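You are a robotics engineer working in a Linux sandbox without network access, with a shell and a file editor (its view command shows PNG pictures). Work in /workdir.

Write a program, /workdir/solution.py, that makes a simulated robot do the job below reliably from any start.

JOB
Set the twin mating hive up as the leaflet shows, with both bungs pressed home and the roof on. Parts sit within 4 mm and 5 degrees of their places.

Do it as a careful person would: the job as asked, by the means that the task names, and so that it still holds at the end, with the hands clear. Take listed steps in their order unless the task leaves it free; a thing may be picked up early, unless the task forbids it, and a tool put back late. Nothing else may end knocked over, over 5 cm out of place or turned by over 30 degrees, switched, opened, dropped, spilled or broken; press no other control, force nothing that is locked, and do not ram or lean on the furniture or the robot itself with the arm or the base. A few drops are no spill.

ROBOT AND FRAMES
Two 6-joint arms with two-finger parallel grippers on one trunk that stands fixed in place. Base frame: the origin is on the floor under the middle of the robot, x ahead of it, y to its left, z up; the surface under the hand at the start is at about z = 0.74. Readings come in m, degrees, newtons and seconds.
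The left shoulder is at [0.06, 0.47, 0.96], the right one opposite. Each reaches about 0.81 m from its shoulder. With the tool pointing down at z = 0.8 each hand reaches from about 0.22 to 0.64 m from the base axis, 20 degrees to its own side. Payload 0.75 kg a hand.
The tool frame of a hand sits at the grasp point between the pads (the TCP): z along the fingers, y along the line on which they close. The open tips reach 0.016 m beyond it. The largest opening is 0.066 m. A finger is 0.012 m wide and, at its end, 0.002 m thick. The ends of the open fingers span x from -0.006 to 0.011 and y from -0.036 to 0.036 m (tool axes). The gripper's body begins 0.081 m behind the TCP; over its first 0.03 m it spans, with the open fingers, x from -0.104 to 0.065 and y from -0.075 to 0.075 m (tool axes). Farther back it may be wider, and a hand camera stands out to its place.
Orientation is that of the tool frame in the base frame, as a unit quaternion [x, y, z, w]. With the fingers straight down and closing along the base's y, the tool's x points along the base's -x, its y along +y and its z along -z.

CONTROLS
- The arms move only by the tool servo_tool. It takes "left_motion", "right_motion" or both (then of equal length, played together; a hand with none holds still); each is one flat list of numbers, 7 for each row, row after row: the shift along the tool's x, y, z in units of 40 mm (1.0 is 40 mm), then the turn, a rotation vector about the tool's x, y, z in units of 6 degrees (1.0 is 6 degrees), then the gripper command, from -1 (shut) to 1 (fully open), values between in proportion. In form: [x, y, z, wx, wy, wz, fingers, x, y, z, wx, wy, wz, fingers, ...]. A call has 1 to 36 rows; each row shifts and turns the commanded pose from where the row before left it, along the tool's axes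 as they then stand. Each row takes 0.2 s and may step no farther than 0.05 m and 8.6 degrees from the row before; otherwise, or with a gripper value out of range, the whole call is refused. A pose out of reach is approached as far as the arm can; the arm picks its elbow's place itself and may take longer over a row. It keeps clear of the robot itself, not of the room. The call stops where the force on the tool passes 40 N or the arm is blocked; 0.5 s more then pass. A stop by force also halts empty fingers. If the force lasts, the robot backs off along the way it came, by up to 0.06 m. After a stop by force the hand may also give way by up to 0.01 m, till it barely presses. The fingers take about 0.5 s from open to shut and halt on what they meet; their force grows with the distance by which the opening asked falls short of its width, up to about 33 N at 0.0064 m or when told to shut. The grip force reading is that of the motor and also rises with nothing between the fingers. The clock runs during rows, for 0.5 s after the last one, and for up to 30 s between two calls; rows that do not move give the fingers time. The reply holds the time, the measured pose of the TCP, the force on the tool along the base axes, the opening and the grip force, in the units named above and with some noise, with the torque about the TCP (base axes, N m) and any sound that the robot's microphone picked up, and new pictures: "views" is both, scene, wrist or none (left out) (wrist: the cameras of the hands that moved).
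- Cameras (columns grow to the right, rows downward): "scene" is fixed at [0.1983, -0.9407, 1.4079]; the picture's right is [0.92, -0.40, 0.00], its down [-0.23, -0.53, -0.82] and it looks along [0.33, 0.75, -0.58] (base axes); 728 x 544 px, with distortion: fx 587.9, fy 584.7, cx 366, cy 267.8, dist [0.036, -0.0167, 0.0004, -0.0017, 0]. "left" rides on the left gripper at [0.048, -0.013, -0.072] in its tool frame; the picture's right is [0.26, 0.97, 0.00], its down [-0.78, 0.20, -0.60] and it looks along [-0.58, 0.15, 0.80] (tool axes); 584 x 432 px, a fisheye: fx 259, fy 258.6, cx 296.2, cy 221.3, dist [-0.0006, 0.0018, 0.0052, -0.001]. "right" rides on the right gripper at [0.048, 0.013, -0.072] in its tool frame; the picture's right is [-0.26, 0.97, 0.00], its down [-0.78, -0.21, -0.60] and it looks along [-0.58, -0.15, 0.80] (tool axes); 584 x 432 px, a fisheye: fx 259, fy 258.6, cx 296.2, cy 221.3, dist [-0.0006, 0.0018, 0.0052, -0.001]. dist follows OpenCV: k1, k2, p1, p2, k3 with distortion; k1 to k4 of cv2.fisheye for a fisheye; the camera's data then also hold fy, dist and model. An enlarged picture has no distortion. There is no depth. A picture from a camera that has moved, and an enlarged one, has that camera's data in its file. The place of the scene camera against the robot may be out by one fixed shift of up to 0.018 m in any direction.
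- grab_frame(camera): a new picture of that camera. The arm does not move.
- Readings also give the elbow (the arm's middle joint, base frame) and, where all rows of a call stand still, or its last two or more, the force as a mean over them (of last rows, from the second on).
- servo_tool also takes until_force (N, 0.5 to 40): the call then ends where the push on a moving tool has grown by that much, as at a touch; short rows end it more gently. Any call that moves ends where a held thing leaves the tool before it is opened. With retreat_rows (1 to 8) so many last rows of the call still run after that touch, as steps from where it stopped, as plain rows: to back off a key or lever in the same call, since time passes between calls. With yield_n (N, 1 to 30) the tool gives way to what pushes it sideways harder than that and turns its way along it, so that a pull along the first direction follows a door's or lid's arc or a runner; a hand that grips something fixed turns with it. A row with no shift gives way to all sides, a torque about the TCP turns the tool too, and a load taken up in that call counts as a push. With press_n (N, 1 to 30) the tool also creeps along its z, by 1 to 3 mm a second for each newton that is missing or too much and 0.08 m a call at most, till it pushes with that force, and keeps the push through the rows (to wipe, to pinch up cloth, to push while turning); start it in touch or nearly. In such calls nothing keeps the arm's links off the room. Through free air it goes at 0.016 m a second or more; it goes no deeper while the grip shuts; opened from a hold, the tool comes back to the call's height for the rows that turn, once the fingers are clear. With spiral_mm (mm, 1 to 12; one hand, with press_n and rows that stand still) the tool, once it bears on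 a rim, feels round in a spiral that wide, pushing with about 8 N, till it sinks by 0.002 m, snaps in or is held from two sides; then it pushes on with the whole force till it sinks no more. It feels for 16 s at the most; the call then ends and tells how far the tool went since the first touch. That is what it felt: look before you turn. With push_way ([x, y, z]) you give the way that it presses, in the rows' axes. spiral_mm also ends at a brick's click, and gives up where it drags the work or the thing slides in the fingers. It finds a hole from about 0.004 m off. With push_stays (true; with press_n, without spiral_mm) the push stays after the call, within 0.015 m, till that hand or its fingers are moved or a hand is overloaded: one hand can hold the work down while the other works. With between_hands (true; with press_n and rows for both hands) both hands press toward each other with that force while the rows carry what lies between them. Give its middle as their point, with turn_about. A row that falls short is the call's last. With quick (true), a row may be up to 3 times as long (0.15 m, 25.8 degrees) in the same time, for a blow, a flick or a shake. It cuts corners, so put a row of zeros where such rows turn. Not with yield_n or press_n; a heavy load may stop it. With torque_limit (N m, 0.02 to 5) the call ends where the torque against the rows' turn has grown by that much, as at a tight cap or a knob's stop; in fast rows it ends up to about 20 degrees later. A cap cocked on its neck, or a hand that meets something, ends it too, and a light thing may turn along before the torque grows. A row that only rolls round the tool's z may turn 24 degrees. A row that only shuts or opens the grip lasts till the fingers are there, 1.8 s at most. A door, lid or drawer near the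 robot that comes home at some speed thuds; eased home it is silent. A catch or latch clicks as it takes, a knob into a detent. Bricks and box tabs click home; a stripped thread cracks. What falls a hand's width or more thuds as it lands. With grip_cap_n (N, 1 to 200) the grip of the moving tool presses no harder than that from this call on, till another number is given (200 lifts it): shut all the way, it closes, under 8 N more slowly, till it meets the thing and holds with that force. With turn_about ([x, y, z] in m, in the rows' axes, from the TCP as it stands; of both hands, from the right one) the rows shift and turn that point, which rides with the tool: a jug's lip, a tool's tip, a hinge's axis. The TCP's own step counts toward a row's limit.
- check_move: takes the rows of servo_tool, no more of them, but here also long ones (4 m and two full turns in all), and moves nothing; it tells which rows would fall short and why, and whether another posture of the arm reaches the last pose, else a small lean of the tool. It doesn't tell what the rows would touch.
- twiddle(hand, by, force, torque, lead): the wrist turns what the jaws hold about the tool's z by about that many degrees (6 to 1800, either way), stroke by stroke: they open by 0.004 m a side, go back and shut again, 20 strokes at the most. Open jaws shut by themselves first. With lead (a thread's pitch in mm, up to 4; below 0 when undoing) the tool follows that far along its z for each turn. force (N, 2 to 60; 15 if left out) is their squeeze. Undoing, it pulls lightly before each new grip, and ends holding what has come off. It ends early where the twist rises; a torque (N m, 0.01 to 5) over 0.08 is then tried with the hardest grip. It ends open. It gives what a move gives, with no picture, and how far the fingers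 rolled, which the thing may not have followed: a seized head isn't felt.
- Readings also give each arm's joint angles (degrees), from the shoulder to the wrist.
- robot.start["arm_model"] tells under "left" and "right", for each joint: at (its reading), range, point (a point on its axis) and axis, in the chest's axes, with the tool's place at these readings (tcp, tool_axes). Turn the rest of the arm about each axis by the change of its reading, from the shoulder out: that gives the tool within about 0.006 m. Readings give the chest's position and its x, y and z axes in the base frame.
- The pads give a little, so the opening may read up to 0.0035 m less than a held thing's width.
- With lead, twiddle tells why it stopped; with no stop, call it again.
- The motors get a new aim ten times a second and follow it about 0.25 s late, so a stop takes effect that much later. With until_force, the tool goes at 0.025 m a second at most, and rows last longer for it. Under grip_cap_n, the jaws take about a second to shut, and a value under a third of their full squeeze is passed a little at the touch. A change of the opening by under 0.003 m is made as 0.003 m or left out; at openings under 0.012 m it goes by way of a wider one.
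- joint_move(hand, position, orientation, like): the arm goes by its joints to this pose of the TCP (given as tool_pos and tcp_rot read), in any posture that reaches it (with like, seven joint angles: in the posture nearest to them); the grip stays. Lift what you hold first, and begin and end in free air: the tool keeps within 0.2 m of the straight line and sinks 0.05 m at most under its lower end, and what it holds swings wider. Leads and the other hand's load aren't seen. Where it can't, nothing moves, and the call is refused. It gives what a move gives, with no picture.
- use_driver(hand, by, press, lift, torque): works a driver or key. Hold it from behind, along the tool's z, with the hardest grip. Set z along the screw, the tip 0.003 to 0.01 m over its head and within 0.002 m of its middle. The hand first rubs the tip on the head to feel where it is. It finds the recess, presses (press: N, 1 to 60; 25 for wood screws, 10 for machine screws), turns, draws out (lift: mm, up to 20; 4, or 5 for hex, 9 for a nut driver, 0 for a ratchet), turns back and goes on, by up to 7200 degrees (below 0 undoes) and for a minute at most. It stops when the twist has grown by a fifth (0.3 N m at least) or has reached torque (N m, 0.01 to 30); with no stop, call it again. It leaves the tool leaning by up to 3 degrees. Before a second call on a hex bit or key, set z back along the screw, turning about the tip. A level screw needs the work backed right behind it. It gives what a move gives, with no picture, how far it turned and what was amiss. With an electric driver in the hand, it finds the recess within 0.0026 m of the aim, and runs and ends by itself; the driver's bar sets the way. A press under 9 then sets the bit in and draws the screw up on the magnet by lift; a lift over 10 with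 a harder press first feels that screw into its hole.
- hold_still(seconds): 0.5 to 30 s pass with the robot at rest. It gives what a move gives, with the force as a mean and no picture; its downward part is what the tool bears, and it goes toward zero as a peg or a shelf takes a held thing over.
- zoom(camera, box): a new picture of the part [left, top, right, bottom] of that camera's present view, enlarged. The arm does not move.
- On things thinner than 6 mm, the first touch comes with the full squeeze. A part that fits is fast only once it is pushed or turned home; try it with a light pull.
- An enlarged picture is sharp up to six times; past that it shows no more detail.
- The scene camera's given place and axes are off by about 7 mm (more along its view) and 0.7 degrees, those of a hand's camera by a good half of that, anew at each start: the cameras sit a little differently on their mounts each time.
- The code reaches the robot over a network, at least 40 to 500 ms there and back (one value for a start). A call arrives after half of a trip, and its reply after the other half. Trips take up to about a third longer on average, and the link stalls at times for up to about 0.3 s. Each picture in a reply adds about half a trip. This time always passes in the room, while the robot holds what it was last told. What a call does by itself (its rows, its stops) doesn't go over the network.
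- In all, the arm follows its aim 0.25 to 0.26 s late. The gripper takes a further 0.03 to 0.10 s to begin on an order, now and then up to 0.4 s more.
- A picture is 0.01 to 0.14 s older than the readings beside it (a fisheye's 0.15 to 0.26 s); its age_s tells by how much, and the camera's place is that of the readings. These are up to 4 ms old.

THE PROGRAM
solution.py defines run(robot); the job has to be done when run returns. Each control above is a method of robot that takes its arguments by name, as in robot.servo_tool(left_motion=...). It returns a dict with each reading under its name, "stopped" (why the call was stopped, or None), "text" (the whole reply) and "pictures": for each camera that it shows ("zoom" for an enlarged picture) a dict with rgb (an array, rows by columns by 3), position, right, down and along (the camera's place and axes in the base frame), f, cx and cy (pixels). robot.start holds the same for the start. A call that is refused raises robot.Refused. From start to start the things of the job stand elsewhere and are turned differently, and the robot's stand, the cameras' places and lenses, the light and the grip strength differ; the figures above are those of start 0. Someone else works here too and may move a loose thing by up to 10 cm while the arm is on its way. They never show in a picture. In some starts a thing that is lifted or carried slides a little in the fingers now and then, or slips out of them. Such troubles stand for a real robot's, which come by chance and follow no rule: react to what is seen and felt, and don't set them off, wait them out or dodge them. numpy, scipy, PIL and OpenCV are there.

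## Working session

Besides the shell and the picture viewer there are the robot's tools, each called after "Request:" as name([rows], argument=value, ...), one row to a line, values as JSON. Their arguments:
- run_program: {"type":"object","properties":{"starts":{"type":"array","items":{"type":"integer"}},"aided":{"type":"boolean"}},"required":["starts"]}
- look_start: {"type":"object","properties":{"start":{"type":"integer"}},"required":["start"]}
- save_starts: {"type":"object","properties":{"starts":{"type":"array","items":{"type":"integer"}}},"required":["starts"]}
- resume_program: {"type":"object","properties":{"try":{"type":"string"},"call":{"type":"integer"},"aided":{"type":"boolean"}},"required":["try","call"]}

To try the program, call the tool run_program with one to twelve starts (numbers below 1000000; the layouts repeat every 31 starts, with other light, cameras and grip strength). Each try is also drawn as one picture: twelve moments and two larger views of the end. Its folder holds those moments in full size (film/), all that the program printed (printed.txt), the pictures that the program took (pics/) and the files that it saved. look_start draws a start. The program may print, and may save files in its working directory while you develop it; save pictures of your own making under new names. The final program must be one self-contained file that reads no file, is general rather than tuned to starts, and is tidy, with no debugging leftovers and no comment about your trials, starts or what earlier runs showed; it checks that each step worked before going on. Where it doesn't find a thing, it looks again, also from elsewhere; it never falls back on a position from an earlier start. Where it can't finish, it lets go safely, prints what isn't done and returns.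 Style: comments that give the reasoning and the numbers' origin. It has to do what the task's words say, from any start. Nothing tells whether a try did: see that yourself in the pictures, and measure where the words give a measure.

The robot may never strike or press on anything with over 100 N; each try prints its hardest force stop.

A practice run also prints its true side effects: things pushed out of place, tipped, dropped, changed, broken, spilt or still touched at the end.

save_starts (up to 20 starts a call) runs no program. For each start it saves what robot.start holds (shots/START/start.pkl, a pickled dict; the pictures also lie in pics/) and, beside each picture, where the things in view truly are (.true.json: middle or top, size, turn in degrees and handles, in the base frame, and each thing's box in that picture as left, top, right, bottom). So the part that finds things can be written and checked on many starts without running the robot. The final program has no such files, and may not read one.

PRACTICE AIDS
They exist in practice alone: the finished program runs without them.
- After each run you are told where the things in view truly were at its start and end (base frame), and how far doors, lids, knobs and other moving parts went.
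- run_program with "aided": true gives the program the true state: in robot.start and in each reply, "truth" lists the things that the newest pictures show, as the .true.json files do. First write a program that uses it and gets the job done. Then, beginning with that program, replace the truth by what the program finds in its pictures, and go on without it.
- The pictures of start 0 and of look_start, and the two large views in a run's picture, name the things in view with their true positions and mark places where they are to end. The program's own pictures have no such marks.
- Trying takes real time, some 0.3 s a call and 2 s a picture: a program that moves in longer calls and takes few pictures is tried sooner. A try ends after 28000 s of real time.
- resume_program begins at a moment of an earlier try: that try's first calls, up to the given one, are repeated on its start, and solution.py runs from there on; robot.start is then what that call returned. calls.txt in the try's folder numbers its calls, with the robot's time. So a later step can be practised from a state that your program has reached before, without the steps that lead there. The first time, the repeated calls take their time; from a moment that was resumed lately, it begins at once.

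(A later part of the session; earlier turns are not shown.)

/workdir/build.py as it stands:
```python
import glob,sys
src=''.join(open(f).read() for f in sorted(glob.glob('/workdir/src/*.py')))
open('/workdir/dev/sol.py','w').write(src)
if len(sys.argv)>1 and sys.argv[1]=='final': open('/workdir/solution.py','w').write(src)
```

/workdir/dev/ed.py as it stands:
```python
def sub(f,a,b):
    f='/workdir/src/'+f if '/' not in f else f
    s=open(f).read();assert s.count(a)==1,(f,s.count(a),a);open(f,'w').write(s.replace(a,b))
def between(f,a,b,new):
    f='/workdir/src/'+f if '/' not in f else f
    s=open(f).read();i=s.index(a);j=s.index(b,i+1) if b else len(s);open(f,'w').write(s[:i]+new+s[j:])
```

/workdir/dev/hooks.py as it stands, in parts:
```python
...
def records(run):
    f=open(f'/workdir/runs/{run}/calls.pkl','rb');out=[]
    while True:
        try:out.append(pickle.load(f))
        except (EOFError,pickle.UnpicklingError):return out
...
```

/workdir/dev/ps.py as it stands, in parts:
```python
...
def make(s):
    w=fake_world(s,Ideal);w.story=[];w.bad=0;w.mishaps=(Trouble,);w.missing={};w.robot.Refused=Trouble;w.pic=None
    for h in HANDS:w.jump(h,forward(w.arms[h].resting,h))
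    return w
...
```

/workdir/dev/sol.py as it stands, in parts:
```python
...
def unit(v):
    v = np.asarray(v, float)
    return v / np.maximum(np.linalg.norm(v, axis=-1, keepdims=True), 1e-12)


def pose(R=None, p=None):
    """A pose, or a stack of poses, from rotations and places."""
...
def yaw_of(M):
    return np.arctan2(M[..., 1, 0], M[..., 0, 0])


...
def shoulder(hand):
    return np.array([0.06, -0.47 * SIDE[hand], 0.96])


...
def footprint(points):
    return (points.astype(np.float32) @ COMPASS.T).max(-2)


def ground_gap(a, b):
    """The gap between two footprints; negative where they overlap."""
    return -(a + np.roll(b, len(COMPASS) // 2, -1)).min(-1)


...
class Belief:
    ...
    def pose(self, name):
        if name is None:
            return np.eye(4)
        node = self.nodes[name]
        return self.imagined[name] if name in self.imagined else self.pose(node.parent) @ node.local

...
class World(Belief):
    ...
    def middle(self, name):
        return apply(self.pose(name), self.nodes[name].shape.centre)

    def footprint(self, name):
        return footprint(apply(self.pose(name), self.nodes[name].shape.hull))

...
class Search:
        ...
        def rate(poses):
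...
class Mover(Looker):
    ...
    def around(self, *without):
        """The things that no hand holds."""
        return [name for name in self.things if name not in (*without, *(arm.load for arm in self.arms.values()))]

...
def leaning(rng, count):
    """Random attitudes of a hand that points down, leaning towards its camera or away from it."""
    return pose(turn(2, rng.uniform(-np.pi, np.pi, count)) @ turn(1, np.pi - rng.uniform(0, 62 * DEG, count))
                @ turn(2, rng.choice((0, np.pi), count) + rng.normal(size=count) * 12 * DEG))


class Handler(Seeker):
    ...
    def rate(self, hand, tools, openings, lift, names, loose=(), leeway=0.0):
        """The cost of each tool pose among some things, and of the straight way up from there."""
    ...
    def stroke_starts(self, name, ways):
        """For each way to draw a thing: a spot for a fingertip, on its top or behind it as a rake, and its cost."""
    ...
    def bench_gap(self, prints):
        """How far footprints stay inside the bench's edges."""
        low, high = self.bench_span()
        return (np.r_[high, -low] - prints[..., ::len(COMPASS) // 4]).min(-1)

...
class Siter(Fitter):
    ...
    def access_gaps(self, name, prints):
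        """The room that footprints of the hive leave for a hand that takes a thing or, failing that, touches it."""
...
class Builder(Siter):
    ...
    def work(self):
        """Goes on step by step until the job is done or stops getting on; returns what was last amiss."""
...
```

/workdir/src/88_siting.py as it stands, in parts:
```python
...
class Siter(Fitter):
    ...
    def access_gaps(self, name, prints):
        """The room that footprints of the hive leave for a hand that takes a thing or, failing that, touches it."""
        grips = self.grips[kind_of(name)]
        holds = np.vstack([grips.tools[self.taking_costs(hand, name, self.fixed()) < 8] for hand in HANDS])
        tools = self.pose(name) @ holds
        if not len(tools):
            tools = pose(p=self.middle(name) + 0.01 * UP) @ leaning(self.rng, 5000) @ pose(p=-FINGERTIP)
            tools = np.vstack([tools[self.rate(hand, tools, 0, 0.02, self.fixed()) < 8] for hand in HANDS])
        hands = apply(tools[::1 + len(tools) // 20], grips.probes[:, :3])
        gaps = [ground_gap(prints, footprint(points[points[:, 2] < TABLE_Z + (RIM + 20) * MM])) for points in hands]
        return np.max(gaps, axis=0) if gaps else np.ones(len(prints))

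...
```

```bash
cd /workdir/dev && cat > t52.py <<'EOF'
from ps import *
import pickle
class I2(Ideal):
    def draw_out(s,name):
        print(f1(s.pose('hive')[:2,3],3),np.degrees(yaw_of(s.pose('hive'))),'gap',s.access_gaps(name,s.footprint('hive')[None]))
        others=s.around(name);pulls = np.multiply.outer((0.03, 0.05, 0.08), COMPASS).reshape(-1, 3);hand='left'
        swept = np.maximum(s.footprint(name) + pulls @ COMPASS.T, s.footprint(name))
        rooms = np.min([s.bench_gap(swept)] + [ground_gap(swept, s.footprint(other)) for other in others], axis=0)
        far = np.linalg.norm((s.middle(name) + pulls - shoulder(hand))[:, :2], axis=1)
        worth = np.clip(0.02 - rooms, 0, 0.04) / 0.005 + far / 0.01
        ways = s.rng.choice(np.argsort(worth)[:len(pulls) // 4], 40000)
        spots, cost = s.stroke_starts(name, unit(pulls[ways]));print(np.isfinite(cost).mean())
        tools = pose(p=spots + 7 * MM * UP) @ leaning(s.rng, len(spots)) @ pose(p=-FINGERTIP)
        for names in ([],['rack'],['rack','hive'],['rack','cover 1','cover 2'],s.around()):
            c=cost+s.rate(hand, tools, 0, 0.02, names, [name]);print(names[:3],np.isfinite(c).sum(),c.min())
        ok=np.isfinite(c)
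        print(np.round(np.degrees(np.arccos(-tools[ok][:,2,2]))),np.round(np.degrees(np.arctan2(pulls[ways[ok],1],pulls[ways[ok],0]))),np.linalg.norm(pulls[ways[ok]],axis=1).round(2))
        raise StopIteration
import ps;ps.Ideal=I2
w=make(10)
try:w.work()
except StopIteration:pass
EOF
python t52.py
```

```text
(0.445 0.060) -106.03968947015942 gap [0.01]
1.0
[] 978 5.392560924459362
['rack'] 242 6.28517991191149
['rack', 'hive'] 32 19.562594915169516
['rack', 'cover 1', 'cover 2'] 66 17.78932227376864
['hive', 'divider', 'divider stand'] 28 19.75427220667139
[39. 37. 39. 39. 43. 34. 32. 37. 37. 35. 36. 38. 36. 34. 35. 33. 34. 41. 35. 37. 37. 38. 32. 32. 37. 44. 47. 46.] [-173.  157.  140. -145. -155.  173. -157.  105.  133.  167.  170.  107. -163.  120.  175. -155.  180. -157.  145. -165.  163.  157.  113.  150.  113.  160.  100. -157.] [0.05 0.08 0.03 0.08 0.05 0.05 0.05 0.05 0.05 0.03 0.05 0.08 0.08 0.05 0.05 0.08 0.08 0.08 0.08 0.05 0.08 0.05 0.05 0.03 0.05 0.05 0.08 0.08]
```

```bash
cd /workdir && cat > /tmp/e3.py <<'EOF'
import sys;sys.path.insert(0,'/workdir/dev')
from ed import *
sub('88_siting.py','''leave for a hand that takes a thing or, failing that, touches it."""''','''leave for a hand that takes a thing or, failing that, draws it out."""''')
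sub('88_siting.py','''        tools = self.pose(name) @ holds
''','''        tools, pull = self.pose(name) @ holds, 0 if len(holds) else 0.035
''')
sub('88_siting.py','''        return np.max(gaps, axis=0) if gaps''','''        return np.max(gaps, axis=0) - pull if gaps''')
EOF
python /tmp/e3.py && python build.py && cd dev && (timeout 560 python ps.py 10 2 3 4 5 > /tmp/ps_a.txt 2>&1 & O=/workdir/v/b.png timeout 560 python ps.py 6 7 8 9 18 19 > /tmp/ps_b.txt 2>&1 & wait); cat /tmp/ps_a.txt /tmp/ps_b.txt | sed -E 's/set[0-9]+\/[0-9]+ ?/s /g; s/[LR]:(divider|frame[0-9]|feeder[0-9])\[[0-9]+\] s //g' | cut -c1-420
```

```text
10 None 71s L:cover1[4] down(0.40 0.53) L:cover2[5] down(0.60 0.55) DRAGl10(0.41 0.06)-91 R:slide1[10] pass s R:slide2[10] pass s L:cover2[2] s L:cover1[2] s R:bung2[2] s t10 t49 DRAW bung 1 (-0.04 0.03 0.00) L:bung1[6] s t1 R:roof[1] s 
2 None 90s L:cover1[4] down(0.38 0.39) R:cover2[8] down(0.34 -0.54) DRAGr10(0.43 -0.06)-110 L:feeder2[13] pass s R:slide1[10] pass s t29 DRAW slide 2 (-0.08 0.01 0.00) R:slide2[10] pass s R:cover2[2] s L:cover1[2] s R:bung2[1] s t0 R:bung1[1] s t12 R:roof[1] s 
3 None 79s R:cover2[4] down(0.37 -0.43) DRAGl12(0.47 0.02)6 L:cover1[4] down(0.37 0.22) DRAGr2(0.44 0.05)6 R:slide2[18] pass pass s R:slide1[19] pass pass s R:cover2[2] s L:cover1[2] s R:bung1[1] s t1 R:roof[1] down(0.50 -0.39) R:bung2[7] s t11 R:roof[1] s 
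4 None 47s DRAGl2(0.54 0.09)-122 L:slide2[8] s R:slide1[12] pass s L:cover1[2] s L:cover2[3] s R:bung1[2] s t20 R:bung2[18] down(0.29 -0.00) L:bung2[1] s t15 R:roof[4] s 
5 None 69s L:cover1[5] down(0.68 0.49) R:cover2[5] down(0.73 -0.36) DRAGl8(0.44 0.01)-120 R:slide1[11] pass s t40 DRAW slide 2 (-0.01 -0.05 0.00) t39 DRAW slide 2 (-0.07 -0.04 0.00) R:slide2[14] pass s R:cover2[3] s L:cover1[3] s R:bung2[1] s t2 R:bung1[3] s t5 R:roof[2] s 
6 None 51s L:feeder2[19] down(0.35 0.27) L:feeder2[15] pass s R:slide2[12] pass s R:slide1[16] pass s L:cover2[2] s R:cover1[2] s R:bung2[1] s t13 R:bung1[6] s t12 R:roof[1] s 
7 None 76s L:cover1[2] down(0.37 0.17) R:cover2[4] down(0.67 -0.52) DRAGr8(0.45 -0.05)-150 R:slide1[10] pass s t42 DRAW slide 2 (-0.03 -0.07 0.00) t28 DRAW slide 2 (-0.06 -0.05 0.00) R:roof[2] down(0.39 -0.47) R:slide2[11] pass s L:cover1[2] s R:cover2[2] s R:bung1[1] s t2 R:bung2[2] s t20 R:roof[1] s 
8 None 83s L:cover1[4] down(0.32 0.48) DRAGr10(0.53 0.01)-164 R:cover2[4] down(0.58 -0.26) DRAGl8(0.41 0.04)-164 R:slide1[11] pass s t32 DRAW slide 2 (-0.08 -0.01 0.00) R:slide2[15] pass s L:cover1[2] s R:cover2[2] s R:bung1[1] s t5 R:bung2[10] s t7 R:roof[1] s 
9 None 64s L:cover1[4] down(0.38 0.54) R:cover2[4] down(0.73 -0.42) DRAGl14(0.45 0.02)-170 R:slide2[10] pass s R:slide1[14] pass s L:cover1[2] s R:cover2[3] s R:bung1[1] s t8 R:bung2[4] s t21 R:roof[1] s 
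18 None 73s R:bung2[1] down(0.51 -0.16) L:cover1[4] down(0.59 0.55) R:cover2[5] down(0.35 -0.39) DRAGl10(0.47 0.06)-154 R:slide2[10] pass s R:slide1[12] pass s R:cover2[2] s L:cover1[2] s R:bung2[1] s t3 R:bung1[5] s t11 R:roof[1] s 
19 None 66s L:cover1[5] down(0.62 0.34) R:cover2[6] down(0.54 -0.43) DRAGr14(0.45 -0.16)-164 L:frame1[13] pass s R:slide2[13] pass s R:slide1[10] pass s R:cover2[2] s L:cover1[5] s R:bung1[1] s t2 R:bung2[2] s t1 R:roof[1] s 
```

```bash
cd /workdir/dev && sed -n 1,200p hooks.py | cut -c1-260
```

```text
"""dev: recording robot and replay"""
import pickle,time,numpy as np,cv2,os
class Recorder:
    def __init__(s,robot):
        s._r=robot;s.Refused=robot.Refused;s.start=robot.start;s.n=0;s.f=open('calls.pkl','wb');s.last=robot.start;s.truth=robot.start.get('truth')
        s._dump(('start',{},robot.start))
    def _dump(s,rec):
        m,k,r=rec;r=dict(r)
        if r.get('pictures'):r['pictures']={c:{**p,'rgb':cv2.imencode('.png',p['rgb'],[cv2.IMWRITE_PNG_COMPRESSION,1])[1]} for c,p in r['pictures'].items()}
        pickle.dump((m,k,r),s.f);s.f.flush()
    def __getattr__(s,m):
        def call(**k):
            r=getattr(s._r,m)(**k);s.n+=1;s._dump((m,k,r));s.last=r
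            for key in r:
                if not(key in("stopped","text","t","truth","pictures") or key.startswith(("stops so","stopped in")) or key.startswith(('left','right','chest')) or 'times;' in key) or 'out of reach' in key:log(f'  NOTE #{s.n} {key}: {r[key]}')
            if r.get('stopped'):log(f'  STOP #{s.n}',r['stopped'])
            if r.get('truth'):s.truth=r['truth']
            return r
        return call
def records(run):
    f=open(f'/workdir/runs/{run}/calls.pkl','rb');out=[]
    while True:
        try:out.append(pickle.load(f))
        except (EOFError,pickle.UnpicklingError):return out
def decode(r):
    r=dict(r)
    if r.get('pictures'):r['pictures']={c:{**p,'rgb':cv2.imdecode(p['rgb'],1)} for c,p in r['pictures'].items()}
    return r
class End(BaseException):pass
class Replay:
    class Refused(Exception):pass
    def __init__(s,run,stop=None):
        s.recs=records(run);s.start=s.last=decode(s.recs[0][2]);s.n=0;s.stop=stop;s.truth=s.start.get('truth')
    def __getattr__(s,m):
        def call(**k):
            if s.n+1>=len(s.recs) or s.n==s.stop:raise End('end')
            name,kk,r=s.recs[s.n+1]
            if name!=m or kk.get('camera')!=k.get('camera'):raise End(f'diverged at {s.n+1}: {name} vs {m}')
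            s.n+=1;s.last=decode(r)
            if r.get('truth'):s.truth=r['truth']
            return s.last
        return call

# ---- logging
import sol
LOG=[None];T0=time.time()
def log(*a):
    if LOG[0] is None:LOG[0]=open('log.txt','w')
    print(*a,file=LOG[0],flush=True)
def f1(v,n=1):return '('+' '.join(f'%.{n}f'%x for x in np.ravel(v))+')'
def show(M):
    r=sol.Rotation.from_matrix(M[:3,:3]).as_euler('ZYX',degrees=True);return f1(M[:3,3]*1000)+f1(r)
def wrap_method(cls,name,after):
    f=getattr(cls,name)
    def g(self,*a,**k):
        r=f(self,*a,**k);after(self,r,*a,**k);return r
    setattr(cls,name,g)
def truth_error(w,name):
    """believed minus true centre (mm) and yaw"""
    NM={'hive':'twin mating hive','divider':'divider','frame':'mini frame','feeder':'mini feeder','cover':'inner cover','roof':'mating hive roof','slide':'queen guard slide','bung':'cork bung'}
    k=sol.kind_of(name);T=[t for t in getattr(w.robot,'truth',None) or [] if t['name']==NM.get(k)]
    if not T:return ''
    M=w.pose(name);c=sol.apply(M,w.shapes[k].centre);t=min(T,key=lambda t:np.linalg.norm(c-t['centre']))
    y=np.degrees(sol.yaw_of(M))-t['yaw'];y=(y+180)%360-180 if k in('hive','slide') else (y+90)%180-90
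    return 'err'+f1((c-t['centre'])*1000,0)+('' if k=='bung' else ' yaw%.0f'%y)+' tilt%.0f/%d'%(np.degrees(np.arccos(min(1,M[2,2]))),t['tilt'])
def install():
    def found(s,r,kind,*a,**k):log(f'   find #{s.world.robot.n} {s.picture.camera} f{s.picture.f:.0f} {kind}:',*['[s%.2f f%.2f m%.2f n%d %s]'%(m.support,m.filled,m.merit,m.count,f1(m.found[:2,3]*1000,0)) for m in r[:3]])
    wrap_method(sol.Search,'find',found)
    def entered(s,r,name,*a):log(f' enter {name}',show(s.pose(name)),truth_error(s,name))
    wrap_method(sol.Looker,'enter',entered)
    def matched(s,r,pic,name,extra=0):s.__dict__.setdefault('_m',[]).append(r);s._m=s._m[-3:]
    wrap_method(sol.World,'match',matched)
    f=sol.Looker.track
    def track(s,pic,name):
        s._m=[];cam=pic.camera+' camera';A=s.relative(name,cam)[0];r=f(s,pic,name)
        if s._m[0].count>=25:
            d=sol.difference(A,s.relative(name,cam)[0])
            log(f'   track #{s.robot.n} {pic.camera} {name} {r}',*['s%.2f/%.2f n%d'%(m.support,m.score,m.count) for m in s._m],'d',f1(d[:3]*1000),f1(np.degrees(d[3:])))
        return r
    sol.Looker.track=track

# ---- step logging and checkpoints
def trace_call(cls,name,before=None,after=None):
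    f=getattr(cls,name)
    def g(s,*a,**k):
        if before:log(before(s,*a,**k))
        r=f(s,*a,**k)
        if after:log(after(s,r,*a,**k))
        return r
    setattr(cls,name,g)
def seat_off(w,name):
    k=sol.kind_of(name)
    if k not in sol.SEATS or 'hive' not in w.things or name not in w.things:return ''
    seats=[sol.Seat('hive',S@L) for S in sol.SEATS[k] for L in sol.likenesses(k)[:2]] if k!='bung' else [sol.Seat(n,sol.shift(z=.004)) for n in w.seated if 'cover' in n]
    if not seats:return ''
    o,b=min(((w.off_seat(name,S),S.base) for S in seats),key=lambda o:np.linalg.norm(o[0][0][:2])+.05*np.linalg.norm(o[0][1]))
    H=w.relative(name,b)[1];sd=np.sqrt(np.diag(H@w.cov@H.T))
    return 'off'+f1(o[0]*1000)+f1(np.degrees(o[1]))+' sd'+f1(sd[:3]*1000)+f1(np.degrees(sd[3:]))
def true_off(w,name):
    NM={'divider':'divider','frame':'mini frame','feeder':'mini feeder','cover':'inner cover','roof':'mating hive roof','slide':'queen guard slide','bung':'cork bung'}
    k=sol.kind_of(name);tr=getattr(w.robot,'truth',None) or [];hv=[t for t in tr if t['name']=='twin mating hive'];T=[t for t in tr if t['name']==NM[k]]
    if not hv or not T:return ''
    hv=hv[0];Rz=sol.turn(2,np.radians(hv['yaw']));o=np.array(hv['centre'])+Rz@[0,.010,0];o[2]=.74
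    d,t=min((((np.array(t['centre'])-o)@Rz-sol.apply(S,w.shapes[k].centre),t) for t in T for S in sol.SEATS[k]),key=lambda e:np.linalg.norm(e[0]))
    return f1(d*1000,0)+'t%d'%t['tilt']
def checkpoint(w,tag):
    r=w.robot;w.robot=None;keep={k:w.__dict__.pop(k) for k in('shapes','robot_shapes','grips','_m','_pic') if k in w.__dict__}
    sh={n:x.shape for n,x in w.nodes.items()};ids={id(v):('s',k) for k,v in keep['shapes'].items()}|{id(v):('r',k) for k,v in keep['robot_shapes'].items()}
    for x in w.nodes.values():x.shape=ids.get(id(x.shape))
    os.makedirs('cp',exist_ok=True);pickle.dump(w,open(f'cp/{r.n+r.base}.pkl','wb'))
    for n,x in w.nodes.items():x.shape=sh[n]
    w.robot=r;w.__dict__.update(keep);log(f'CHECKPOINT {r.n+r.base} {tag}')
def restore(path,robot):
    import __main__
    if not hasattr(__main__,'Refused'):__main__.Refused=Replay.Refused
    w=pickle.load(open(path,'rb'));w.robot=robot;w.shapes=sol.make_shapes();w.robot_shapes=sol.make_robot_shapes()
    w.grips={k:sol.Grips(k,w.shapes[k],w.robot_shapes) for k in sol.PINCHES}
    for x in w.nodes.values():
        if x.shape:x.shape=(w.shapes if x.shape[0]=='s' else w.robot_shapes)[x.shape[1]]
    return w
Recorder.base=0;Replay.base=0
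def install2():
    M=sol.Mover;H=sol.Handler;F=sol.Fitter
    def tl(s,h):
        a=s.arms[h];return 'q'+f1(np.degrees(a.angles),0)+' F'+f1(a.force,0)+' w%.1f'%(a.opening*1000)
    def ms(s,h,tool,point=sol.PINCH):
        o,a=s.miss(h,tool,point);return 'miss'+f1(o*1000)+' %.1f'%np.degrees(a)
    trace_call(M,'travel',after=lambda s,r,h,tool,*a,**k:f'  travel #{s.robot.n} {h} '+ms(s,h,tool)+' '+tl(s,h))
    trace_call(M,'glide',after=lambda s,r,h,tool,pace=0,point=sol.PINCH,*a,**k:f'    glide #{s.robot.n} '+ms(s,h,tool,point)+' F'+f1(s.arms[h].force,0))
    trace_call(H,'reach_for',before=lambda s,h,n,g,wd:f'REACH #{s.robot.n} {h} {n} pinch'+f1(sol.apply(g,sol.PINCH)*1000,0)+' w%.0f'%(wd*1000)+' tilt%.0f'%np.degrees(np.arccos(-(s.pose(n)@g)[2,2]))+' '+truth_error(s,n))
    trace_call(H,'grip',after=lambda s,r,h,n,g:f' GRIP #{s.robot.n} {n} '+tl(s,h))
    trace_call(H,'let_go',before=lambda s,h,*a,**k:f' LETGO #{s.robot.n} '+tl(s,h))
    trace_call(F,'watch',after=lambda s,r,h,n,*a,**k:f'  watch #{s.robot.n} {n} '+seat_off(s,n)[:40]+' TRUE '+true_off(s,n))
    trace_call(M,'press',before=lambda s,h,*a,**k:s.__dict__.__setitem__('_p',s.pose(h)) or f'    press{a} sway{"sway" in k}',after=lambda s,r,h,*a,**k:f'      #{s.robot.n} moved'+f1((s.pose(h)-s._p)[:3,3]*1000)+' F'+f1(s.arms[h].force,0)+(' '+seat_off(s,s.arm
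    trace_call(F,'check_seat',after=lambda s,r,n,*a:f' CHECK #{s.robot.n} {n} '+seat_off(s,n)+' TRUE '+true_off(s,n))
    trace_call(F,'check_seat',before=lambda s,n,*a:f'  (before check '+seat_off(s,n)[:40])
    trace_call(F,'vote',after=lambda s,r,p,n,seat:f'   vote #{s.robot.n} {p.camera} {n} {r} '+' '.join('s%.2f/%.2f n%d'%(m.support,m.score,m.count) for m in s._m))
    trace_call(F,'audit',after=lambda s,r,k:f'AUDIT #{s.robot.n} {k} {s.unchecked}')
    trace_call(M,'nudge',before=lambda s,h,o:f'   nudge {h} '+f1(o*1000,0))
    trace_call(sol.Seeker,'close_up',after=lambda s,r,n:f'CLOSEUP #{s.robot.n} {n} {r}')
    trace_call(F,'set_in',before=lambda s,h,n,seat:f'SET {h} {n} '+f1(seat.local[:3,3]*1000,0)+' t=%.0f'%s.robot.last.get('t',0))
    trace_call(H,'put_down',before=lambda s,h,*a:f'PUTDOWN {h} {s.arms[h].load}')
    trace_call(H,'draw_out',before=lambda s,n:f'DRAWOUT {n}')
    trace_call(H,'touch_down',before=lambda s,h,n,t:f' TOUCH {h} {n} tilt%.0f'%np.degrees(np.arccos(-(s.pose(n)@t)[2,2]))+f1(sol.apply(t,sol.FINGERTIP)*1000))
    trace_call(sol.Looker,'lose',before=lambda s,n,**k:f' LOSE #{s.robot.n} {n} '+truth_error(s,n))
    trace_call(sol.Seeker,'confirm',before=lambda s,n:f'CONFIRM #{s.robot.n} {n} '+truth_error(s,n))
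    trace_call(sol.Seeker,'seek',before=lambda s,w,*a:f'SEEK {w}')
    trace_call(sol.Siter,'plan_site',after=lambda s,r:f'SITE {len(r[0])} from '+show(r[0][0])+' to '+show(r[0][-1])+f' {r[1]}')
    trace_call(sol.Siter,'haul',before=lambda s,h,p:f'HAUL {h} {len(p)}',after=lambda s,r,h,p:' hauled '+show(s.pose('hive'))+truth_error(s,'hive'))
    trace_call(sol.Builder,'refit',after=lambda s,r,h:f' REFIT {r}')
    trace_call(H,'put_down_blind',before=lambda s,h:f'BLIND {h}')
    f=sol.Builder.step
    def step(s):
        checkpoint(s,'step  real %.0f cpu %.0f'%(time.time()-T0,time.process_time()))
        try:return f(s)
        except (sol.Trouble,s.robot.Refused) as e:log(f'TROUBLE #{s.robot.n} {e}');raise
        except Exception:
            import traceback;log('CRASH',traceback.format_exc());raise
    sol.Builder.step=step
    trace_call(H,'pass_on',before=lambda s,h,*a:f'PASS from {h}')
    trace_call(sol.Looker,'weigh_front',after=lambda s,r,p:f'   front {s.front_odds:.0f} '+truth_error(s,'hive'))
VIEWF=[None]
def install3():
    def dump(s,pic):
        if VIEWF[0] is None:VIEWF[0]=open('views.pkl','wb')
        pickle.dump(dict(n=s.robot.n,cam=pic.camera,V=s.pose(pic.camera+' camera'),things={n:s.pose(n) for n in s.things},hands={h:(s.pose(h),a.opening) for h,a in s.arms.items()}),VIEWF[0]);VIEWF[0].flush()
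    def shot(s,r,*a,**k):s._pic=r
    wrap_method(sol.World,'shoot',shot)
    wrap_method(sol.Looker,'look',lambda s,r,*a,**k:dump(s,s.__dict__.pop('_pic')))
    wrap_method(sol.Fitter,'vote',lambda s,r,*a,**k:dump(s,s.__dict__.pop('_pic')));wrap_method(sol.Fitter,'audit',lambda s,r,*a,**k:dump(s,s.__dict__.pop('_pic')))
    wrap_method(sol.Looker,'discover',lambda s,r,*a,**k:s.__dict__.pop('_pic',None))
def views(run):
    f=open(f'/workdir/runs/{run}/views.pkl','rb');R=records(run);out={}
    while True:
        try:v=pickle.load(f)
        except (EOFError,pickle.UnpicklingError):return out
        v['rec']=R[v['n']][2];out[v['n']]=v
```

```bash
cd /workdir/dev && cat > slips.py <<'EOF'
import sys,glob,pickle,re,numpy as np
sys.path.insert(0,'/workdir/dev')
from hooks import records
for f in sorted(glob.glob('/workdir/runs/0*/calls.pkl')):
    run=f.split('/')[-2]
    if len(sys.argv)>1 and not run.startswith(tuple(sys.argv[1:])):continue
    try:R=records(run)
    except Exception as e:continue
    try:L=open(f.replace('calls.pkl','log.txt')).read()
    except Exception:L=''
    G={int(a):b for a,b in re.findall(r'GRIP #(\d+) (\D+\d?)q?',L)}
    st={};ng=0
    for i,(m,k,r) in enumerate(R):
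        for h in('left','right'):
            if h+'_grip_width' not in r:continue
            w=r[h+'_grip_width'];mo=k.get(h+'_motion');p=np.array(r[h+'_tool_pos'])
            if mo is not None:
                shut=mo[-1]<-.99
                if not shut:st.pop(h,None);continue
                if h not in st:
                    st[h]=dict(i=i,t=r['t'],p=p,w=w,tp=r['t'],pp=p,lift=None)
                    if w>.002:ng+=1
                    continue
            s=st.get(h)
            if not s or s['w']<.002:continue
            if w<.0012:
                print(f"{run[:3]}_{run[9:]:5}g{ng:2} {G.get(s['i'],'?')[:9]:9} call+{i-s['i']:2} t {s['tp']-s['t']:.1f}..{r['t']-s['t']:.1f} dz {1e3*(s['pp'][2]-s['p'][2]):.0f}..{1e3*(p[2]-s['p'][2]):.0f} dxy {1e3*np.linalg.norm((s['pp']-s['p'])[:2]):.0f}..{1e3*np.linalg.norm((p-s['p'])[:2]):.0f} T{r['t']:.0f} {r.get('heard','')}"[:130]);s['w']=0
            s['tp'],s['pp']=r['t'],p
EOF
timeout 550 python slips.py
```

```text
021_8    g 1 cover 2   call+ 1 t 0.0..2.4 dz 0..24 dxy 0..1 T105 
021_8    g 2 cover 2   call+ 3 t 2.0..4.7 dz 18..43 dxy 2..35 T148 
022_11   g12 slide 2   call+ 5 t 9.8..14.7 dz 76..54 dxy 320..314 T983 
022_12   g20 roof q(-1 call+59 t 89.2..90.5 dz 140..139 dxy 428..427 T1490 
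022_13   g11 frame 1   call+ 1 t 0.0..2.2 dz 0..46 dxy 0..1 T1145 
022_8    g 2 divider q call+ 1 t 0.0..1.5 dz 0..35 dxy 0..2 T151 
026_5    g 1 cover 2   call+ 3 t 2.0..6.1 dz 21..180 dxy 2..21 T115 
030_32   g 2 cover 2   call+ 1 t 0.0..2.3 dz 0..23 dxy 0..1 T422 
030_32   g 7 feeder 2  call+ 3 t 2.2..5.7 dz 22..105 dxy 3..44 T762 
031_35   g 2 cover 1   call+ 3 t 2.3..8.0 dz 20..166 dxy 3..10 T206 
031_45   g14 cover 2   call+ 3 t 2.3..5.6 dz 22..95 dxy 0..74 T1135 
032_38   g 5 divider q call+ 1 t 0.0..3.1 dz 0..41 dxy 0..0 T442 
032_38   g18 cover 2   call+ 3 t 2.3..7.1 dz 24..94 dxy 2..10 T1498 
032_38   g20 cover 1   call+ 3 t 2.4..5.5 dz 21..124 dxy 1..94 T1661 
032_46   g12 slide 2   call+ 6 t 14.0..20.2 dz 1..-204 dxy 1..104 T803 
033_21   g 4 divider q call+ 1 t 0.0..2.3 dz 0..41 dxy 0..2 T348 
033_25   g 5 feeder 1  call+ 1 t 0.0..2.4 dz 0..23 dxy 0..1 T487 
036_1028 g 1 cover 1   call+ 1 t 0.0..2.1 dz 0..23 dxy 0..1 T214 
036_1028 g11 frame 4   call+ 3 t 3.3..7.4 dz 100..147 dxy 1..174 T944 
036_1028 g13 frame 4   call+ 1 t 0.0..3.5 dz 0..112 dxy 0..4 T1330 
```

```bash
cd /workdir/dev && ./hl 036_start1028 | cut -c1-1800; grep -nE "CHECKPOINT|enter frame|REACH|TROUBLE|GRIP|DRAW" ../runs/036_start1028/log.txt | awk -F'#' '{print}' | sed -n '/frame 4/,$p' | grep -v CHECKPOINT | head -30 | cut -c1-170; ls ../runs/036_start1028/cp | sort -n | tr '\n' ' ' | cut -c1-600
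```

```text
036_start1028 ?feeder2 ?slide1 ?bung1 ?slide2 #60L:cover1 [#69 L arm row 6 (L): held thing L tool; commanded ] seek ?cover1 #84L:cover1 putdown #108R:cover2 putdown #133L:hive haul #166L:divider set OK. #197L:feeder2 set ~ OK. #227L:feeder1 set ~ ~ [#280 feeder 1 does not go in] putdown #297L:feeder1 set ~ OK. #335L:frame1 set OK. #364L:frame2 set OK. #396L:frame4 set [#408 L arm row 11 (L): held thing L tool; commande] seek ?frame4 ?frame4 ?frame4 #432L:frame3 set OK. drawout [#457 no hand can get at frame 4] drawout [#462 no hand can get at frame 4] drawout [#467 no hand can get at frame 4] drawout [#471 no hand can get at frame 4] drawout [#475 no hand can get at frame 4] drawout [#478 no hand can get at frame 4] drawout [#481 no hand can get at frame 4] drawout [#484 no hand can get at frame 4] drawout [#487 no hand can get at frame 4] drawout touch ~ ?frame4 #509L:frame4 [#516 L arm row 8 (L): force on tool passed its lim] #521L:frame4 [#532 L arm row 12 (L): held thing L tool; commande] seek ?frame4 ?frame4 #551L:frame4 [#561 L arm row 5 (L): force on tool passed its lim] putdown END real 2009 cpu 369 MEM 452.652
802:REACH #396 left frame 4 pinch(0 0 87) w22 tilt0 
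813: GRIP #405 frame 4 q(-11 42 66 -4 70 -11) F(8 -2 -0) w20.8
820:TROUBLE #408 the left arm stopped: stopped in row 11 (left hand): the held thing left the tool; the commanded pose is now the measured one
832: enter frame 4 (571.8 296.6 748.8)(19.5 8.9 95.2) 
847: enter frame 4 (575.3 295.8 740.0)(14.1 6.7 112.4) 
861: enter frame 4 (620.3 240.0 755.8)(-78.4 -0.1 88.3) 
876: enter frame 4 (620.2 240.0 757.2)(-78.4 -0.0 88.5) 
886:REACH #432 left frame 3 pinch(0 0 87) w22 tilt0 
894: GRIP #439 frame 3 q(-16 44 61 -3 72 -17) F(0 0 5) w20.8
937:DRAWOUT frame 4
938:TROUBLE #457 no hand can get at the frame 4
947:DRAWOUT frame 4
948:TROUBLE #462 no hand can get at the frame 4
958:DRAWOUT frame 4
959:TROUBLE #467 no hand can get at the frame 4
968:DRAWOUT frame 4
969:TROUBLE #471 no hand can get at the frame 4
978:DRAWOUT frame 4
979:TROUBLE #475 no hand can get at the frame 4
987:DRAWOUT frame 4
988:TROUBLE #478 no hand can get at the frame 4
996:DRAWOUT frame 4
997:TROUBLE #481 no hand can get at the frame 4
1005:DRAWOUT frame 4
1006:TROUBLE #484 no hand can get at the frame 4
1014:DRAWOUT frame 4
1015:TROUBLE #487 no hand can get at the frame 4
1023:DRAWOUT frame 4
1040: enter frame 4 (579.3 296.1 755.4)(-61.8 0.1 88.3) 
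1055: enter frame 4 (580.5 295.8 757.5)(-61.6 -0.1 89.1) 
36.pkl 41.pkl 48.pkl 54.pkl 59.pkl 73.pkl 77.pkl 81.pkl 96.pkl 106.pkl 120.pkl 130.pkl 164.pkl 165.pkl 175.pkl 194.pkl 196.pkl 206.pkl 224.pkl 226.pkl 236.pkl 285.pkl 296.pkl 308.pkl 332.pkl 334.pkl 347.pkl 361.pkl 363.pkl 375.pkl 393.pkl 395.pkl 407.pkl 412.pkl 416.pkl 421.pkl 426.pkl 431.pkl 441.pkl 454.pkl 456.pkl 461.pkl 466.pkl 470.pkl 474.pkl 477.pkl 480.pkl 483.pkl 486.pkl 489.pkl 503.pkl 508.pkl 520.pkl 536.pkl 540.pkl 545.pkl 550.pkl 
```

```bash
cd /workdir && cat src/64_looking.py src/75_seeking.py; cat dev/run_resume.py
```

```text
# ---------------------------------------------------------------------------------------------
# Looking: keeping track of the known things, and finding the missing ones.
# ---------------------------------------------------------------------------------------------

# Large things come first, so that they explain their pixels and hide what lies behind them.
INVENTORY = ("roof", "hive", "full rack", "cover 1", "cover 2", "leaflet", "flask", "feeder 1", "feeder 2",
             "standing divider", "slide stand", "slide 1", "slide 2", "bung 1", "bung 2")
ROUGH = ("leaflet", "flask")                    # mere obstacles, with shapes true to some millimetres only
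FIXTURES = ROUGH + ("rack", "divider stand", "slide stand")
# The share of edge points that show: over 0.45 where a thing is, under 0.35 at most chance likenesses.
CERTAIN, SURE, DOUBTFUL = 0.72, 0.42, 0.25
LEVEL_PLAY, FREE_PLAY = spread([4, 4, 0], [0, 0, 3]), spread(3, 3)
SEATED_PLAY = spread([1.2, 1.2, 0.7], [0.5, 0.5, 0.8])
SURE_FRONT = 60         # the landing board's whole length, seen twice

Seat = collections.namedtuple("Seat", "base local")
# Where the parts that come on a stand have their places on it; a slide leans there, by its tab's weight.
STANDS = {"divider": [Seat("divider stand", placed(0, 0, 8, 0))],
          "frame": [Seat("rack", placed(*place, 0)) for _, place in GROUPS["full rack"][1:]],
          "slide": [Seat("slide stand", turned @ placed(x, 0, 8, -90) @ pose(turn(0, 3 * DEG)))
                    for x in (-28.8, 31.7) for turned in (np.eye(4), HALF_TURN)]}


class Looker(World):
    def __init__(self, robot):
        super().__init__(robot)
        # For each thing not in sight: its last pose, and how high over the bench it may lie tumbled.
        self.missing = {name: (None, 0.02 * (kind_of(name) == "slide")) for name in INVENTORY}
        self.seated, self.unchecked, self.front_odds = {}, [], 0
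        # Things that only one view has shown so far, and the poses of those that a second view did not bear out.
        self.unconfirmed, self.phantoms = {}, []

    def seat_pose(self, seat):
        return self.pose(seat.base) @ seat.local

    def all_seated(self, kind):
        return sum(kind_of(name) == kind for name in self.seated) == len(SEATS[kind])

    def free_seats(self, kind):
        seats = [Seat("hive", M) for M in SEATS.get(kind, ())]
        if kind == "bung":
            # A bung follows its cover's hole: its 6 mm stem goes into a board whose top is at 10 mm.
            seats = [Seat(name, shift(z=4 * MM)) for name in self.seated if kind_of(name) == "cover"]
        taken = [self.seat_pose(seat)[:3, 3] for name, seat in self.seated.items() if kind_of(name) == kind]
        return [seat for seat in seats
                if all(np.linalg.norm(self.seat_pose(seat)[:3, 3] - place) > 0.01 for place in taken)]

    def put(self, name, M, cov, play):
        """play: how the thing may have moved between two looks."""
        self.add(name, None, M, cov, self.shapes[kind_of(name)])
        self.nodes[name].play = play
        self.things.append(name)
        self.missing.pop(name, None)

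    def forget(self, name):
        self.things.remove(name)
        self.nodes[name].shape = None

    def lose(self, name, mistaken=False):
        """A thing is not where it was believed to be: it was moved, or it fell, maybe onto something."""
        tops = [self.corners(other)[:, 2].max() - TABLE_Z for other in self.things
                if other not in (name, *ROUGH) and self.apart(name, other) < 0.02]
        self.missing[name] = self.pose(name), max([0.02, *tops]) * (name not in ("hive", *FIXTURES))
        if mistaken or name in self.unconfirmed:
            self.phantoms.append((kind_of(name), self.pose(name)))
        if name in self.unconfirmed:
            self.missing[name] = self.unconfirmed.pop(name)[0]
        self.unseat(name)
        self.forget(name)

    def assume_seated(self, name, seat):
        """Takes a part to be in a seat, until a check says otherwise."""
        self.attach(name, seat.base)
        self.seated[name] = seat
        self.unchecked.append(name)

    def unseat(self, name):
        self.seated.pop(name, None)
        self.unchecked = [other for other in self.unchecked if other != name]

    def in_hive(self, name):
        return name != "hive" and "hive" in self.things and self.apart(name, "hive") < -0.01

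    def level(self, name):
        """A thing that stands upright on the bench, or in its stand, has that one's height and hardly a tilt."""
        (M, H), stands = self.relative(name, None), STANDS.get(kind_of(name))
        height = TABLE_Z + (stands[0].local[2, 3] if stands else 0)
        if M[2, 2] > 0.98 and M[2, 3] < height + 0.012 and not self.in_hive(name):
            flat = standing(M[0, 3], M[1, 3], height, yaw_of(M))
            self.update(H[2:5], difference(M, flat)[2:5], spread(0.3, 2 if stands else 0.1)[2:5, 2:5])
            self.nodes[name].play = LEVEL_PLAY

    def enter(self, name, match):
        """Takes a thing that was found into the belief."""
        M, tumbled = match.found, self.missing[name][1]
        if kind_of(name) in SEATS:
            self.unconfirmed[name] = self.missing[name], match.view
        if tumbled:
            self.put(name, M, spread(50, 20), FREE_PLAY)
        else:
            upright = standing(M[0, 3], M[1, 3], TABLE_Z, yaw_of(M))
            self.put(name, upright, spread([50, 50, 0.3], [0.1, 0.1, 20]), LEVEL_PLAY)
        self.absorb(name, match, spread(8, 1.5) * (name in ROUGH))
        if tumbled:
            self.level(name)
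        for number, (kind, place) in enumerate(GROUPS.get(name, ())):
            part = f"frame {number}" if kind == "frame" else kind
            self.put(part, np.eye(4), spread([1.5, 1, 0.3], [0.5, 0.3, 0.7]) * bool(number), LEVEL_PLAY)
            self.nodes[part].parent, self.nodes[part].local = name, pose(p=np.array(place) * MM)
            self.attach(part, None)
        if name in GROUPS:
            self.forget(name)
        if kind_of(name) in RESTS:
            self.bench_seen |= ground_gap(footprint(BENCH_GRID[:, :, None]), self.footprint(name)) < 0.01
        if name == "hive":
            self.front_odds = 0
            self.weigh_front(match.picture)
        elif "hive" in self.things:
            for (base, local), turned in itertools.product(self.free_seats(kind_of(name)), likenesses(kind_of(name))):
                distance, angle = gap(self.pose(base) @ local @ turned, M)
                if distance < 6 * MM and angle < 10 * DEG and name not in self.seated:
                    self.assume_seated(name, Seat(base, local @ turned))

    def discover(self, camera):
        """Looks for the missing things in a camera's whole view."""
        whole = Search(self, self.shoot(camera))
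        self.see_fingers(whole.picture)
        whole.map_bench()
        for name in list(self.missing):
            self.pick_out(whole, name)

    def pick_out(self, whole, name):
        """Tests the best guesses for a thing, each in an enlarged picture."""
        kind, shape, (last, tumbled), tried = kind_of(name), self.shapes[kind_of(name)], self.missing[name], []
        seats = STANDS.get(kind, []) + ([] if last is None else self.free_seats(kind))
        places = [self.seat_pose(seat) for seat in seats if seat.base in self.things]
        hints = [] if last is None else [last]

        def odds(match):
            """A thing is likeliest near its last place, and with the same side up."""
            return match.merit + sum(match.found[2, :3] @ M[2, :3] / 4 - gap(match.found, M)[0] / 0.2 for M in hints)

        for guess in sorted(whole.find(kind, tumbled, hints, places), key=odds, reverse=True):
            middle = apply(guess.found, shape.centre)
            if (guess.support < DOUBTFUL or guess.filled < 0.4 or len(tried) == 3
                    or any(np.linalg.norm(middle - other) < shape.radius / 2 for other in tried)):
                continue
            tried.append(middle)
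            close = self.shoot(whole.picture.camera, apply(guess.found, shape.corners), 0.02)
            for match in sorted(Search(self, close).find(kind, tumbled, [guess.found, *hints], places), key=odds)[-1:]:
                enough = DOUBTFUL if name in ROUGH else SURE if match.credible else CERTAIN
                if match.support > enough and (match.filled > 0.55 or match.support > CERTAIN and match.filled > 0.3):
                    self.enter(name, match)
                    return

    def see_fingers(self, picture):
        """The fingers' outlines tell how the camera sits on its hand."""
        for name in (f"{picture.camera} finger 0", f"{picture.camera} finger 2"):
            if name in self.nodes:
                match = self.match(picture, name)
                if match.count >= 30 and match.support > 0.6:
                    self.absorb(name, match, spread(0.2, 0.3))

    def track(self, picture, name):
        """True if the thing shows near its believed pose, False if it is gone, None if the picture cannot tell."""
        play = self.nodes[name].play
        match = expected = self.match(picture, name)
        if match.count < 25:
            return None
        # The worse the match, the farther afield a better one is sought; a few points would fit in many places.
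        moved = 0
        # The hive's long edges match even after it was pushed along them.
        for enough, scale, fewest in ((0.85, 1, 0), (CERTAIN if name == "hive" else 0.55, 12, 80)):
            if match.support < enough:
                other = self.match(picture, name, scale * play)
                if other.count > np.clip(0.7 * match.count, fewest, 150) and other.score > match.score + 0.25:
                    match, moved = other, scale
        if match.support < CERTAIN:
            # In deep shade a thing loses its colour, so only the bench's own colour tells that it is gone.
            labels = match.face_labels(self.bench[picture.camera])
            bare = np.mean(labels == BENCH) > 0.5
            if bare or match.support < SURE or name != "hive" and np.isin(labels, COLOURS[kind_of(name)]).mean() < 0.4:
                return False if (bare or expected.support < DOUBTFUL) and expected.count > 60 else None
        self.loosen(name, 4 * moved * play)
        self.absorb(name, match)
        # A chance likeness to an upright thing does not outlast a change of the viewpoint by a fifth of its distance.
        if (name in self.unconfirmed and match.support > CERTAIN and match.count > 60 and self.pose(name)[2, 2] > 0.98
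                and gap(match.view, self.unconfirmed[name][1])[0] > 0.2 * np.linalg.norm(match.seen[:3, 3])):
            del self.unconfirmed[name]
        return True

    def weigh_front(self, picture):
        """The landing board tells the hive's front from its back: it shows green where the bench would show."""
        node, view = self.nodes["hive"], self.pose(f"{picture.camera} camera")
        for side in (-1, 1):
            board = np.linspace((-125, side * 87, 4), (125, side * 87, 4), 30) * MM
            spots = apply(inverse(view) @ self.pose("hive"), board)
            pixels = picture.project(spots)
            shown = picture.inside(pixels) & (trace(self.bodies(), view, picture.rays(pixels))[0] > spots[:, 2] - 0.015)
            labels = paint_labels(picture.colours(pixels[None]), self.bench[picture.camera])[0, shown]
            self.front_odds -= side * (np.sum(labels == GREEN) - np.sum(labels == BENCH))
        if self.front_odds < 0:
            H = np.zeros((6, len(self.cov)))
            H[:, node.index] = adjoint(HALF_TURN)
            self.front_odds, node.local = -self.front_odds, node.local @ HALF_TURN
            self.carry("hive", H)

    def look(self, camera, names, points=None):
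        """One picture of some points, or of the whole view; tells for each thing what track does."""
        picture = self.shoot(camera, points)
        self.see_fingers(picture)
        seen = {name: self.track(picture, name) for name in names}
        if seen.get("hive") and self.front_odds < SURE_FRONT:
            self.weigh_front(picture)
        return seen


# ---------------------------------------------------------------------------------------------
# Looking about with the hands' cameras.
# ---------------------------------------------------------------------------------------------

class Seeker(Mover):
    def view_from(self, hand, target, distance, preferred):
        """A free hand pose whose camera looks at a point from near a direction, or None."""
        count, rng = 1500, self.rng
        R = (turn(2, rng.uniform(-np.pi, np.pi, count)) @ turn(0, np.pi + rng.uniform(0.1, 1.0, count))
             @ turn(2, rng.uniform(-np.pi, np.pi, count)))
        cameras = pose(R, target - distance * R[:, :, 2])
        tools = cameras @ inverse(self.nodes[f"{hand} camera"].local)
        angles = solve(tools, hand)
        cost = strain(angles) + 0.3 * abs(angles[:, [3, 5]]).sum(1) - 4 * R[:, :, 2] @ unit(preferred)
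        best = np.argsort(cost)[:60]
        room = clearance(tools[best], *self.surroundings(hand))
        # Things not yet found are no taller than this, the flask and the leaflet apart.
        best = best[(room > 0.02) & np.isfinite(cost[best]) & (tools[best, 2, 3] > TABLE_Z + 0.16)]
        return tools[best[0]] if len(best) else None

    def review(self, names):
        """Looks at things through the scene camera, enlarged if in doubt; those that are gone become missing."""
        for name, seen in self.look("scene", names).items():
            if seen is False and self.look("scene", [name], self.corners(name))[name] is False:
                self.lose(name)

    def unseated(self):
        return [name for name in self.around(*ROUGH) if name not in self.seated]

    def look_from(self, hand, tool):
        self.rest(OTHER_HAND[hand])
        self.travel(hand, tool)
        if self.arms[hand].fingers < 1:
            self.set_opening(hand, FULL_OPENING)
        self.look(hand, self.unseated())
        if self.missing:
            self.discover(hand)

    def survey(self):
        """The first look round.  Seeing the same things through all three cameras also ties these together."""
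        for hand in HANDS:
            self.rest(hand)
        self.discover("scene")
        for hand, (x, y) in itertools.product(HANDS, ((0.45, 0.35), (0.5, 0.08))):
            tool = self.view_from(hand, np.array([x, -y * SIDE[hand], 0.76]), 0.36, [0.6, 0.2 * SIDE[hand], -1])
            if tool is not None:
                with contextlib.suppress(Trouble):
                    self.look_from(hand, tool)

    def in_view(self, view, spots, bodies, widest):
        seen = apply(inverse(view), spots)
        shown = np.flatnonzero(unit(seen)[:, 2] > np.cos(widest))
        return shown[trace(bodies, view, seen[shown] / seen[shown, 2:])[0] > seen[shown, 2] - 0.01]

    def close_up(self, name):
        """Brings a hand's camera to where it sees most of a thing; returns that hand, if there is one."""
        shape, choices = self.nodes[name].shape, []
        spots, things = apply(self.pose(name), shape.points[::10]), self.solids(self.around())
        for hand, distance in itertools.product(HANDS, shape.radius + np.linspace(0.17, 0.29, 10)):
            tool = self.view_from(hand, self.middle(name), distance, self.rng.normal(size=3) - UP)
            if tool is not None:
                view = tool @ self.nodes[f"{hand} camera"].local
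                shown = self.in_view(view, spots, things + self.hand_bodies(tool, FULL_OPENING)[:2], 0.55)
                choices.append((len(shown) * self.rng.uniform(0.8, 1) / np.sqrt(distance), hand, tool))
        if not choices:
            return None
        _, hand, tool = max(choices, key=lambda choice: choice[0])
        self.rest(OTHER_HAND[hand])
        self.travel(hand, tool)
        self.set_opening(hand, FULL_OPENING)
        return hand

    def confirm(self, name):
        """Looks closely at a thing that only one view has shown.  In doubt it is sought afresh: both must agree."""
        hand = self.close_up(name)
        if hand:
            self.look(hand, self.unseated())
        entry = self.unconfirmed.pop(name, None)
        if hand and entry:
            (last, tumbled), first = entry[0], self.pose(name)
            self.lose(name)
            self.missing[name] = first, tumbled
            self.discover(hand)
            if name in self.things and self.alike(kind_of(name), first, self.pose(name)):
                del self.unconfirmed[name]
            else:
                self.phantoms.append((kind_of(name), first))
                if name in self.missing:
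                    self.missing[name] = last, tumbled

    def seek(self, wanted, views=8):
        """Looks for things through the scene camera, then from wherever a hand sees most of what is left."""
        for hand in HANDS:
            self.rest(hand)
        self.review([name for name in self.around(*ROUGH) if name in FIXTURES])
        self.discover("scene")
        low, high = self.bench_span(SURE_BENCH)
        spots = BENCH_GRID[::2, ::2].reshape(-1, 3)
        spots = spots[((spots[:, :2] > low) & (spots[:, :2] < high)).all(1) & (spots[:, 0] < 0.8)]
        odds, things = np.ones(len(spots)), self.solids(self.around())
        # Each spot is lifted onto whatever stands there, as seen from far above.
        above = pose(turn(0, np.pi), (0.5, 0, TABLE_Z + 5))
        seen = apply(inverse(above), spots)
        spots[:, 2] = above[2, 3] + 0.01 - trace(things, above, seen / seen[:, 2:])[0]
        for last, _ in self.missing.values():
            if last is not None:
                odds += 60 * np.exp(-0.5 * (np.linalg.norm(spots[:, :2] - last[:2, 3], axis=1) / 0.08) ** 2)
        odds[self.in_view(self.pose("scene camera"), spots, self.bodies(), 0.55)] *= 0.2
        for _ in range(views):
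            if not any(name in self.missing for name in wanted):
                return
            choices = []
            for target, hand in itertools.product(self.rng.choice(spots, 10, p=odds / odds.sum()), HANDS):
                arm = self.arms[hand]
                tool = None if arm.load else self.view_from(hand, target, 0.3, self.rng.normal(size=3) - 2 * UP)
                if tool is not None:
                    view = tool @ self.nodes[f"{hand} camera"].local
                    shown = self.in_view(view, spots, things + self.hand_bodies(tool, arm.opening)[:2], 0.55)
                    choices.append((hand, tool, shown[np.linalg.norm(spots[shown] - view[:3, 3], axis=1) < 0.42]))
            if choices:
                hand, tool, shown = max(choices, key=lambda choice: odds[choice[2]].sum())
                odds[shown] *= 0.15
                self.look_from(hand, tool)
        # Nothing else was found, so a pose that was rejected may have been right after all.
        if any(name in self.missing for name in wanted):
            self.phantoms = []
import os;os.environ['OMP_NUM_THREADS']='1'
import sys;sys.path.insert(0,'/workdir/dev')
from sol import *
from hooks import *
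import sol,json
def run(robot):
    R,N,steps=json.load(open('/workdir/dev/resume.json'))
    install();install2();install3();Recorder.base=N
    w=restore(f'/workdir/runs/{R}/cp/{N}.pkl',Recorder(robot))
    w.__dict__.setdefault('misses',collections.Counter())
    f=sol.Builder.step;left=[steps]
    def step(s):
        left[0]-=1
        return left[0]>=0 and f(s)
    sol.Builder.step=step
    log('AMISS',w.work());log('END')
```

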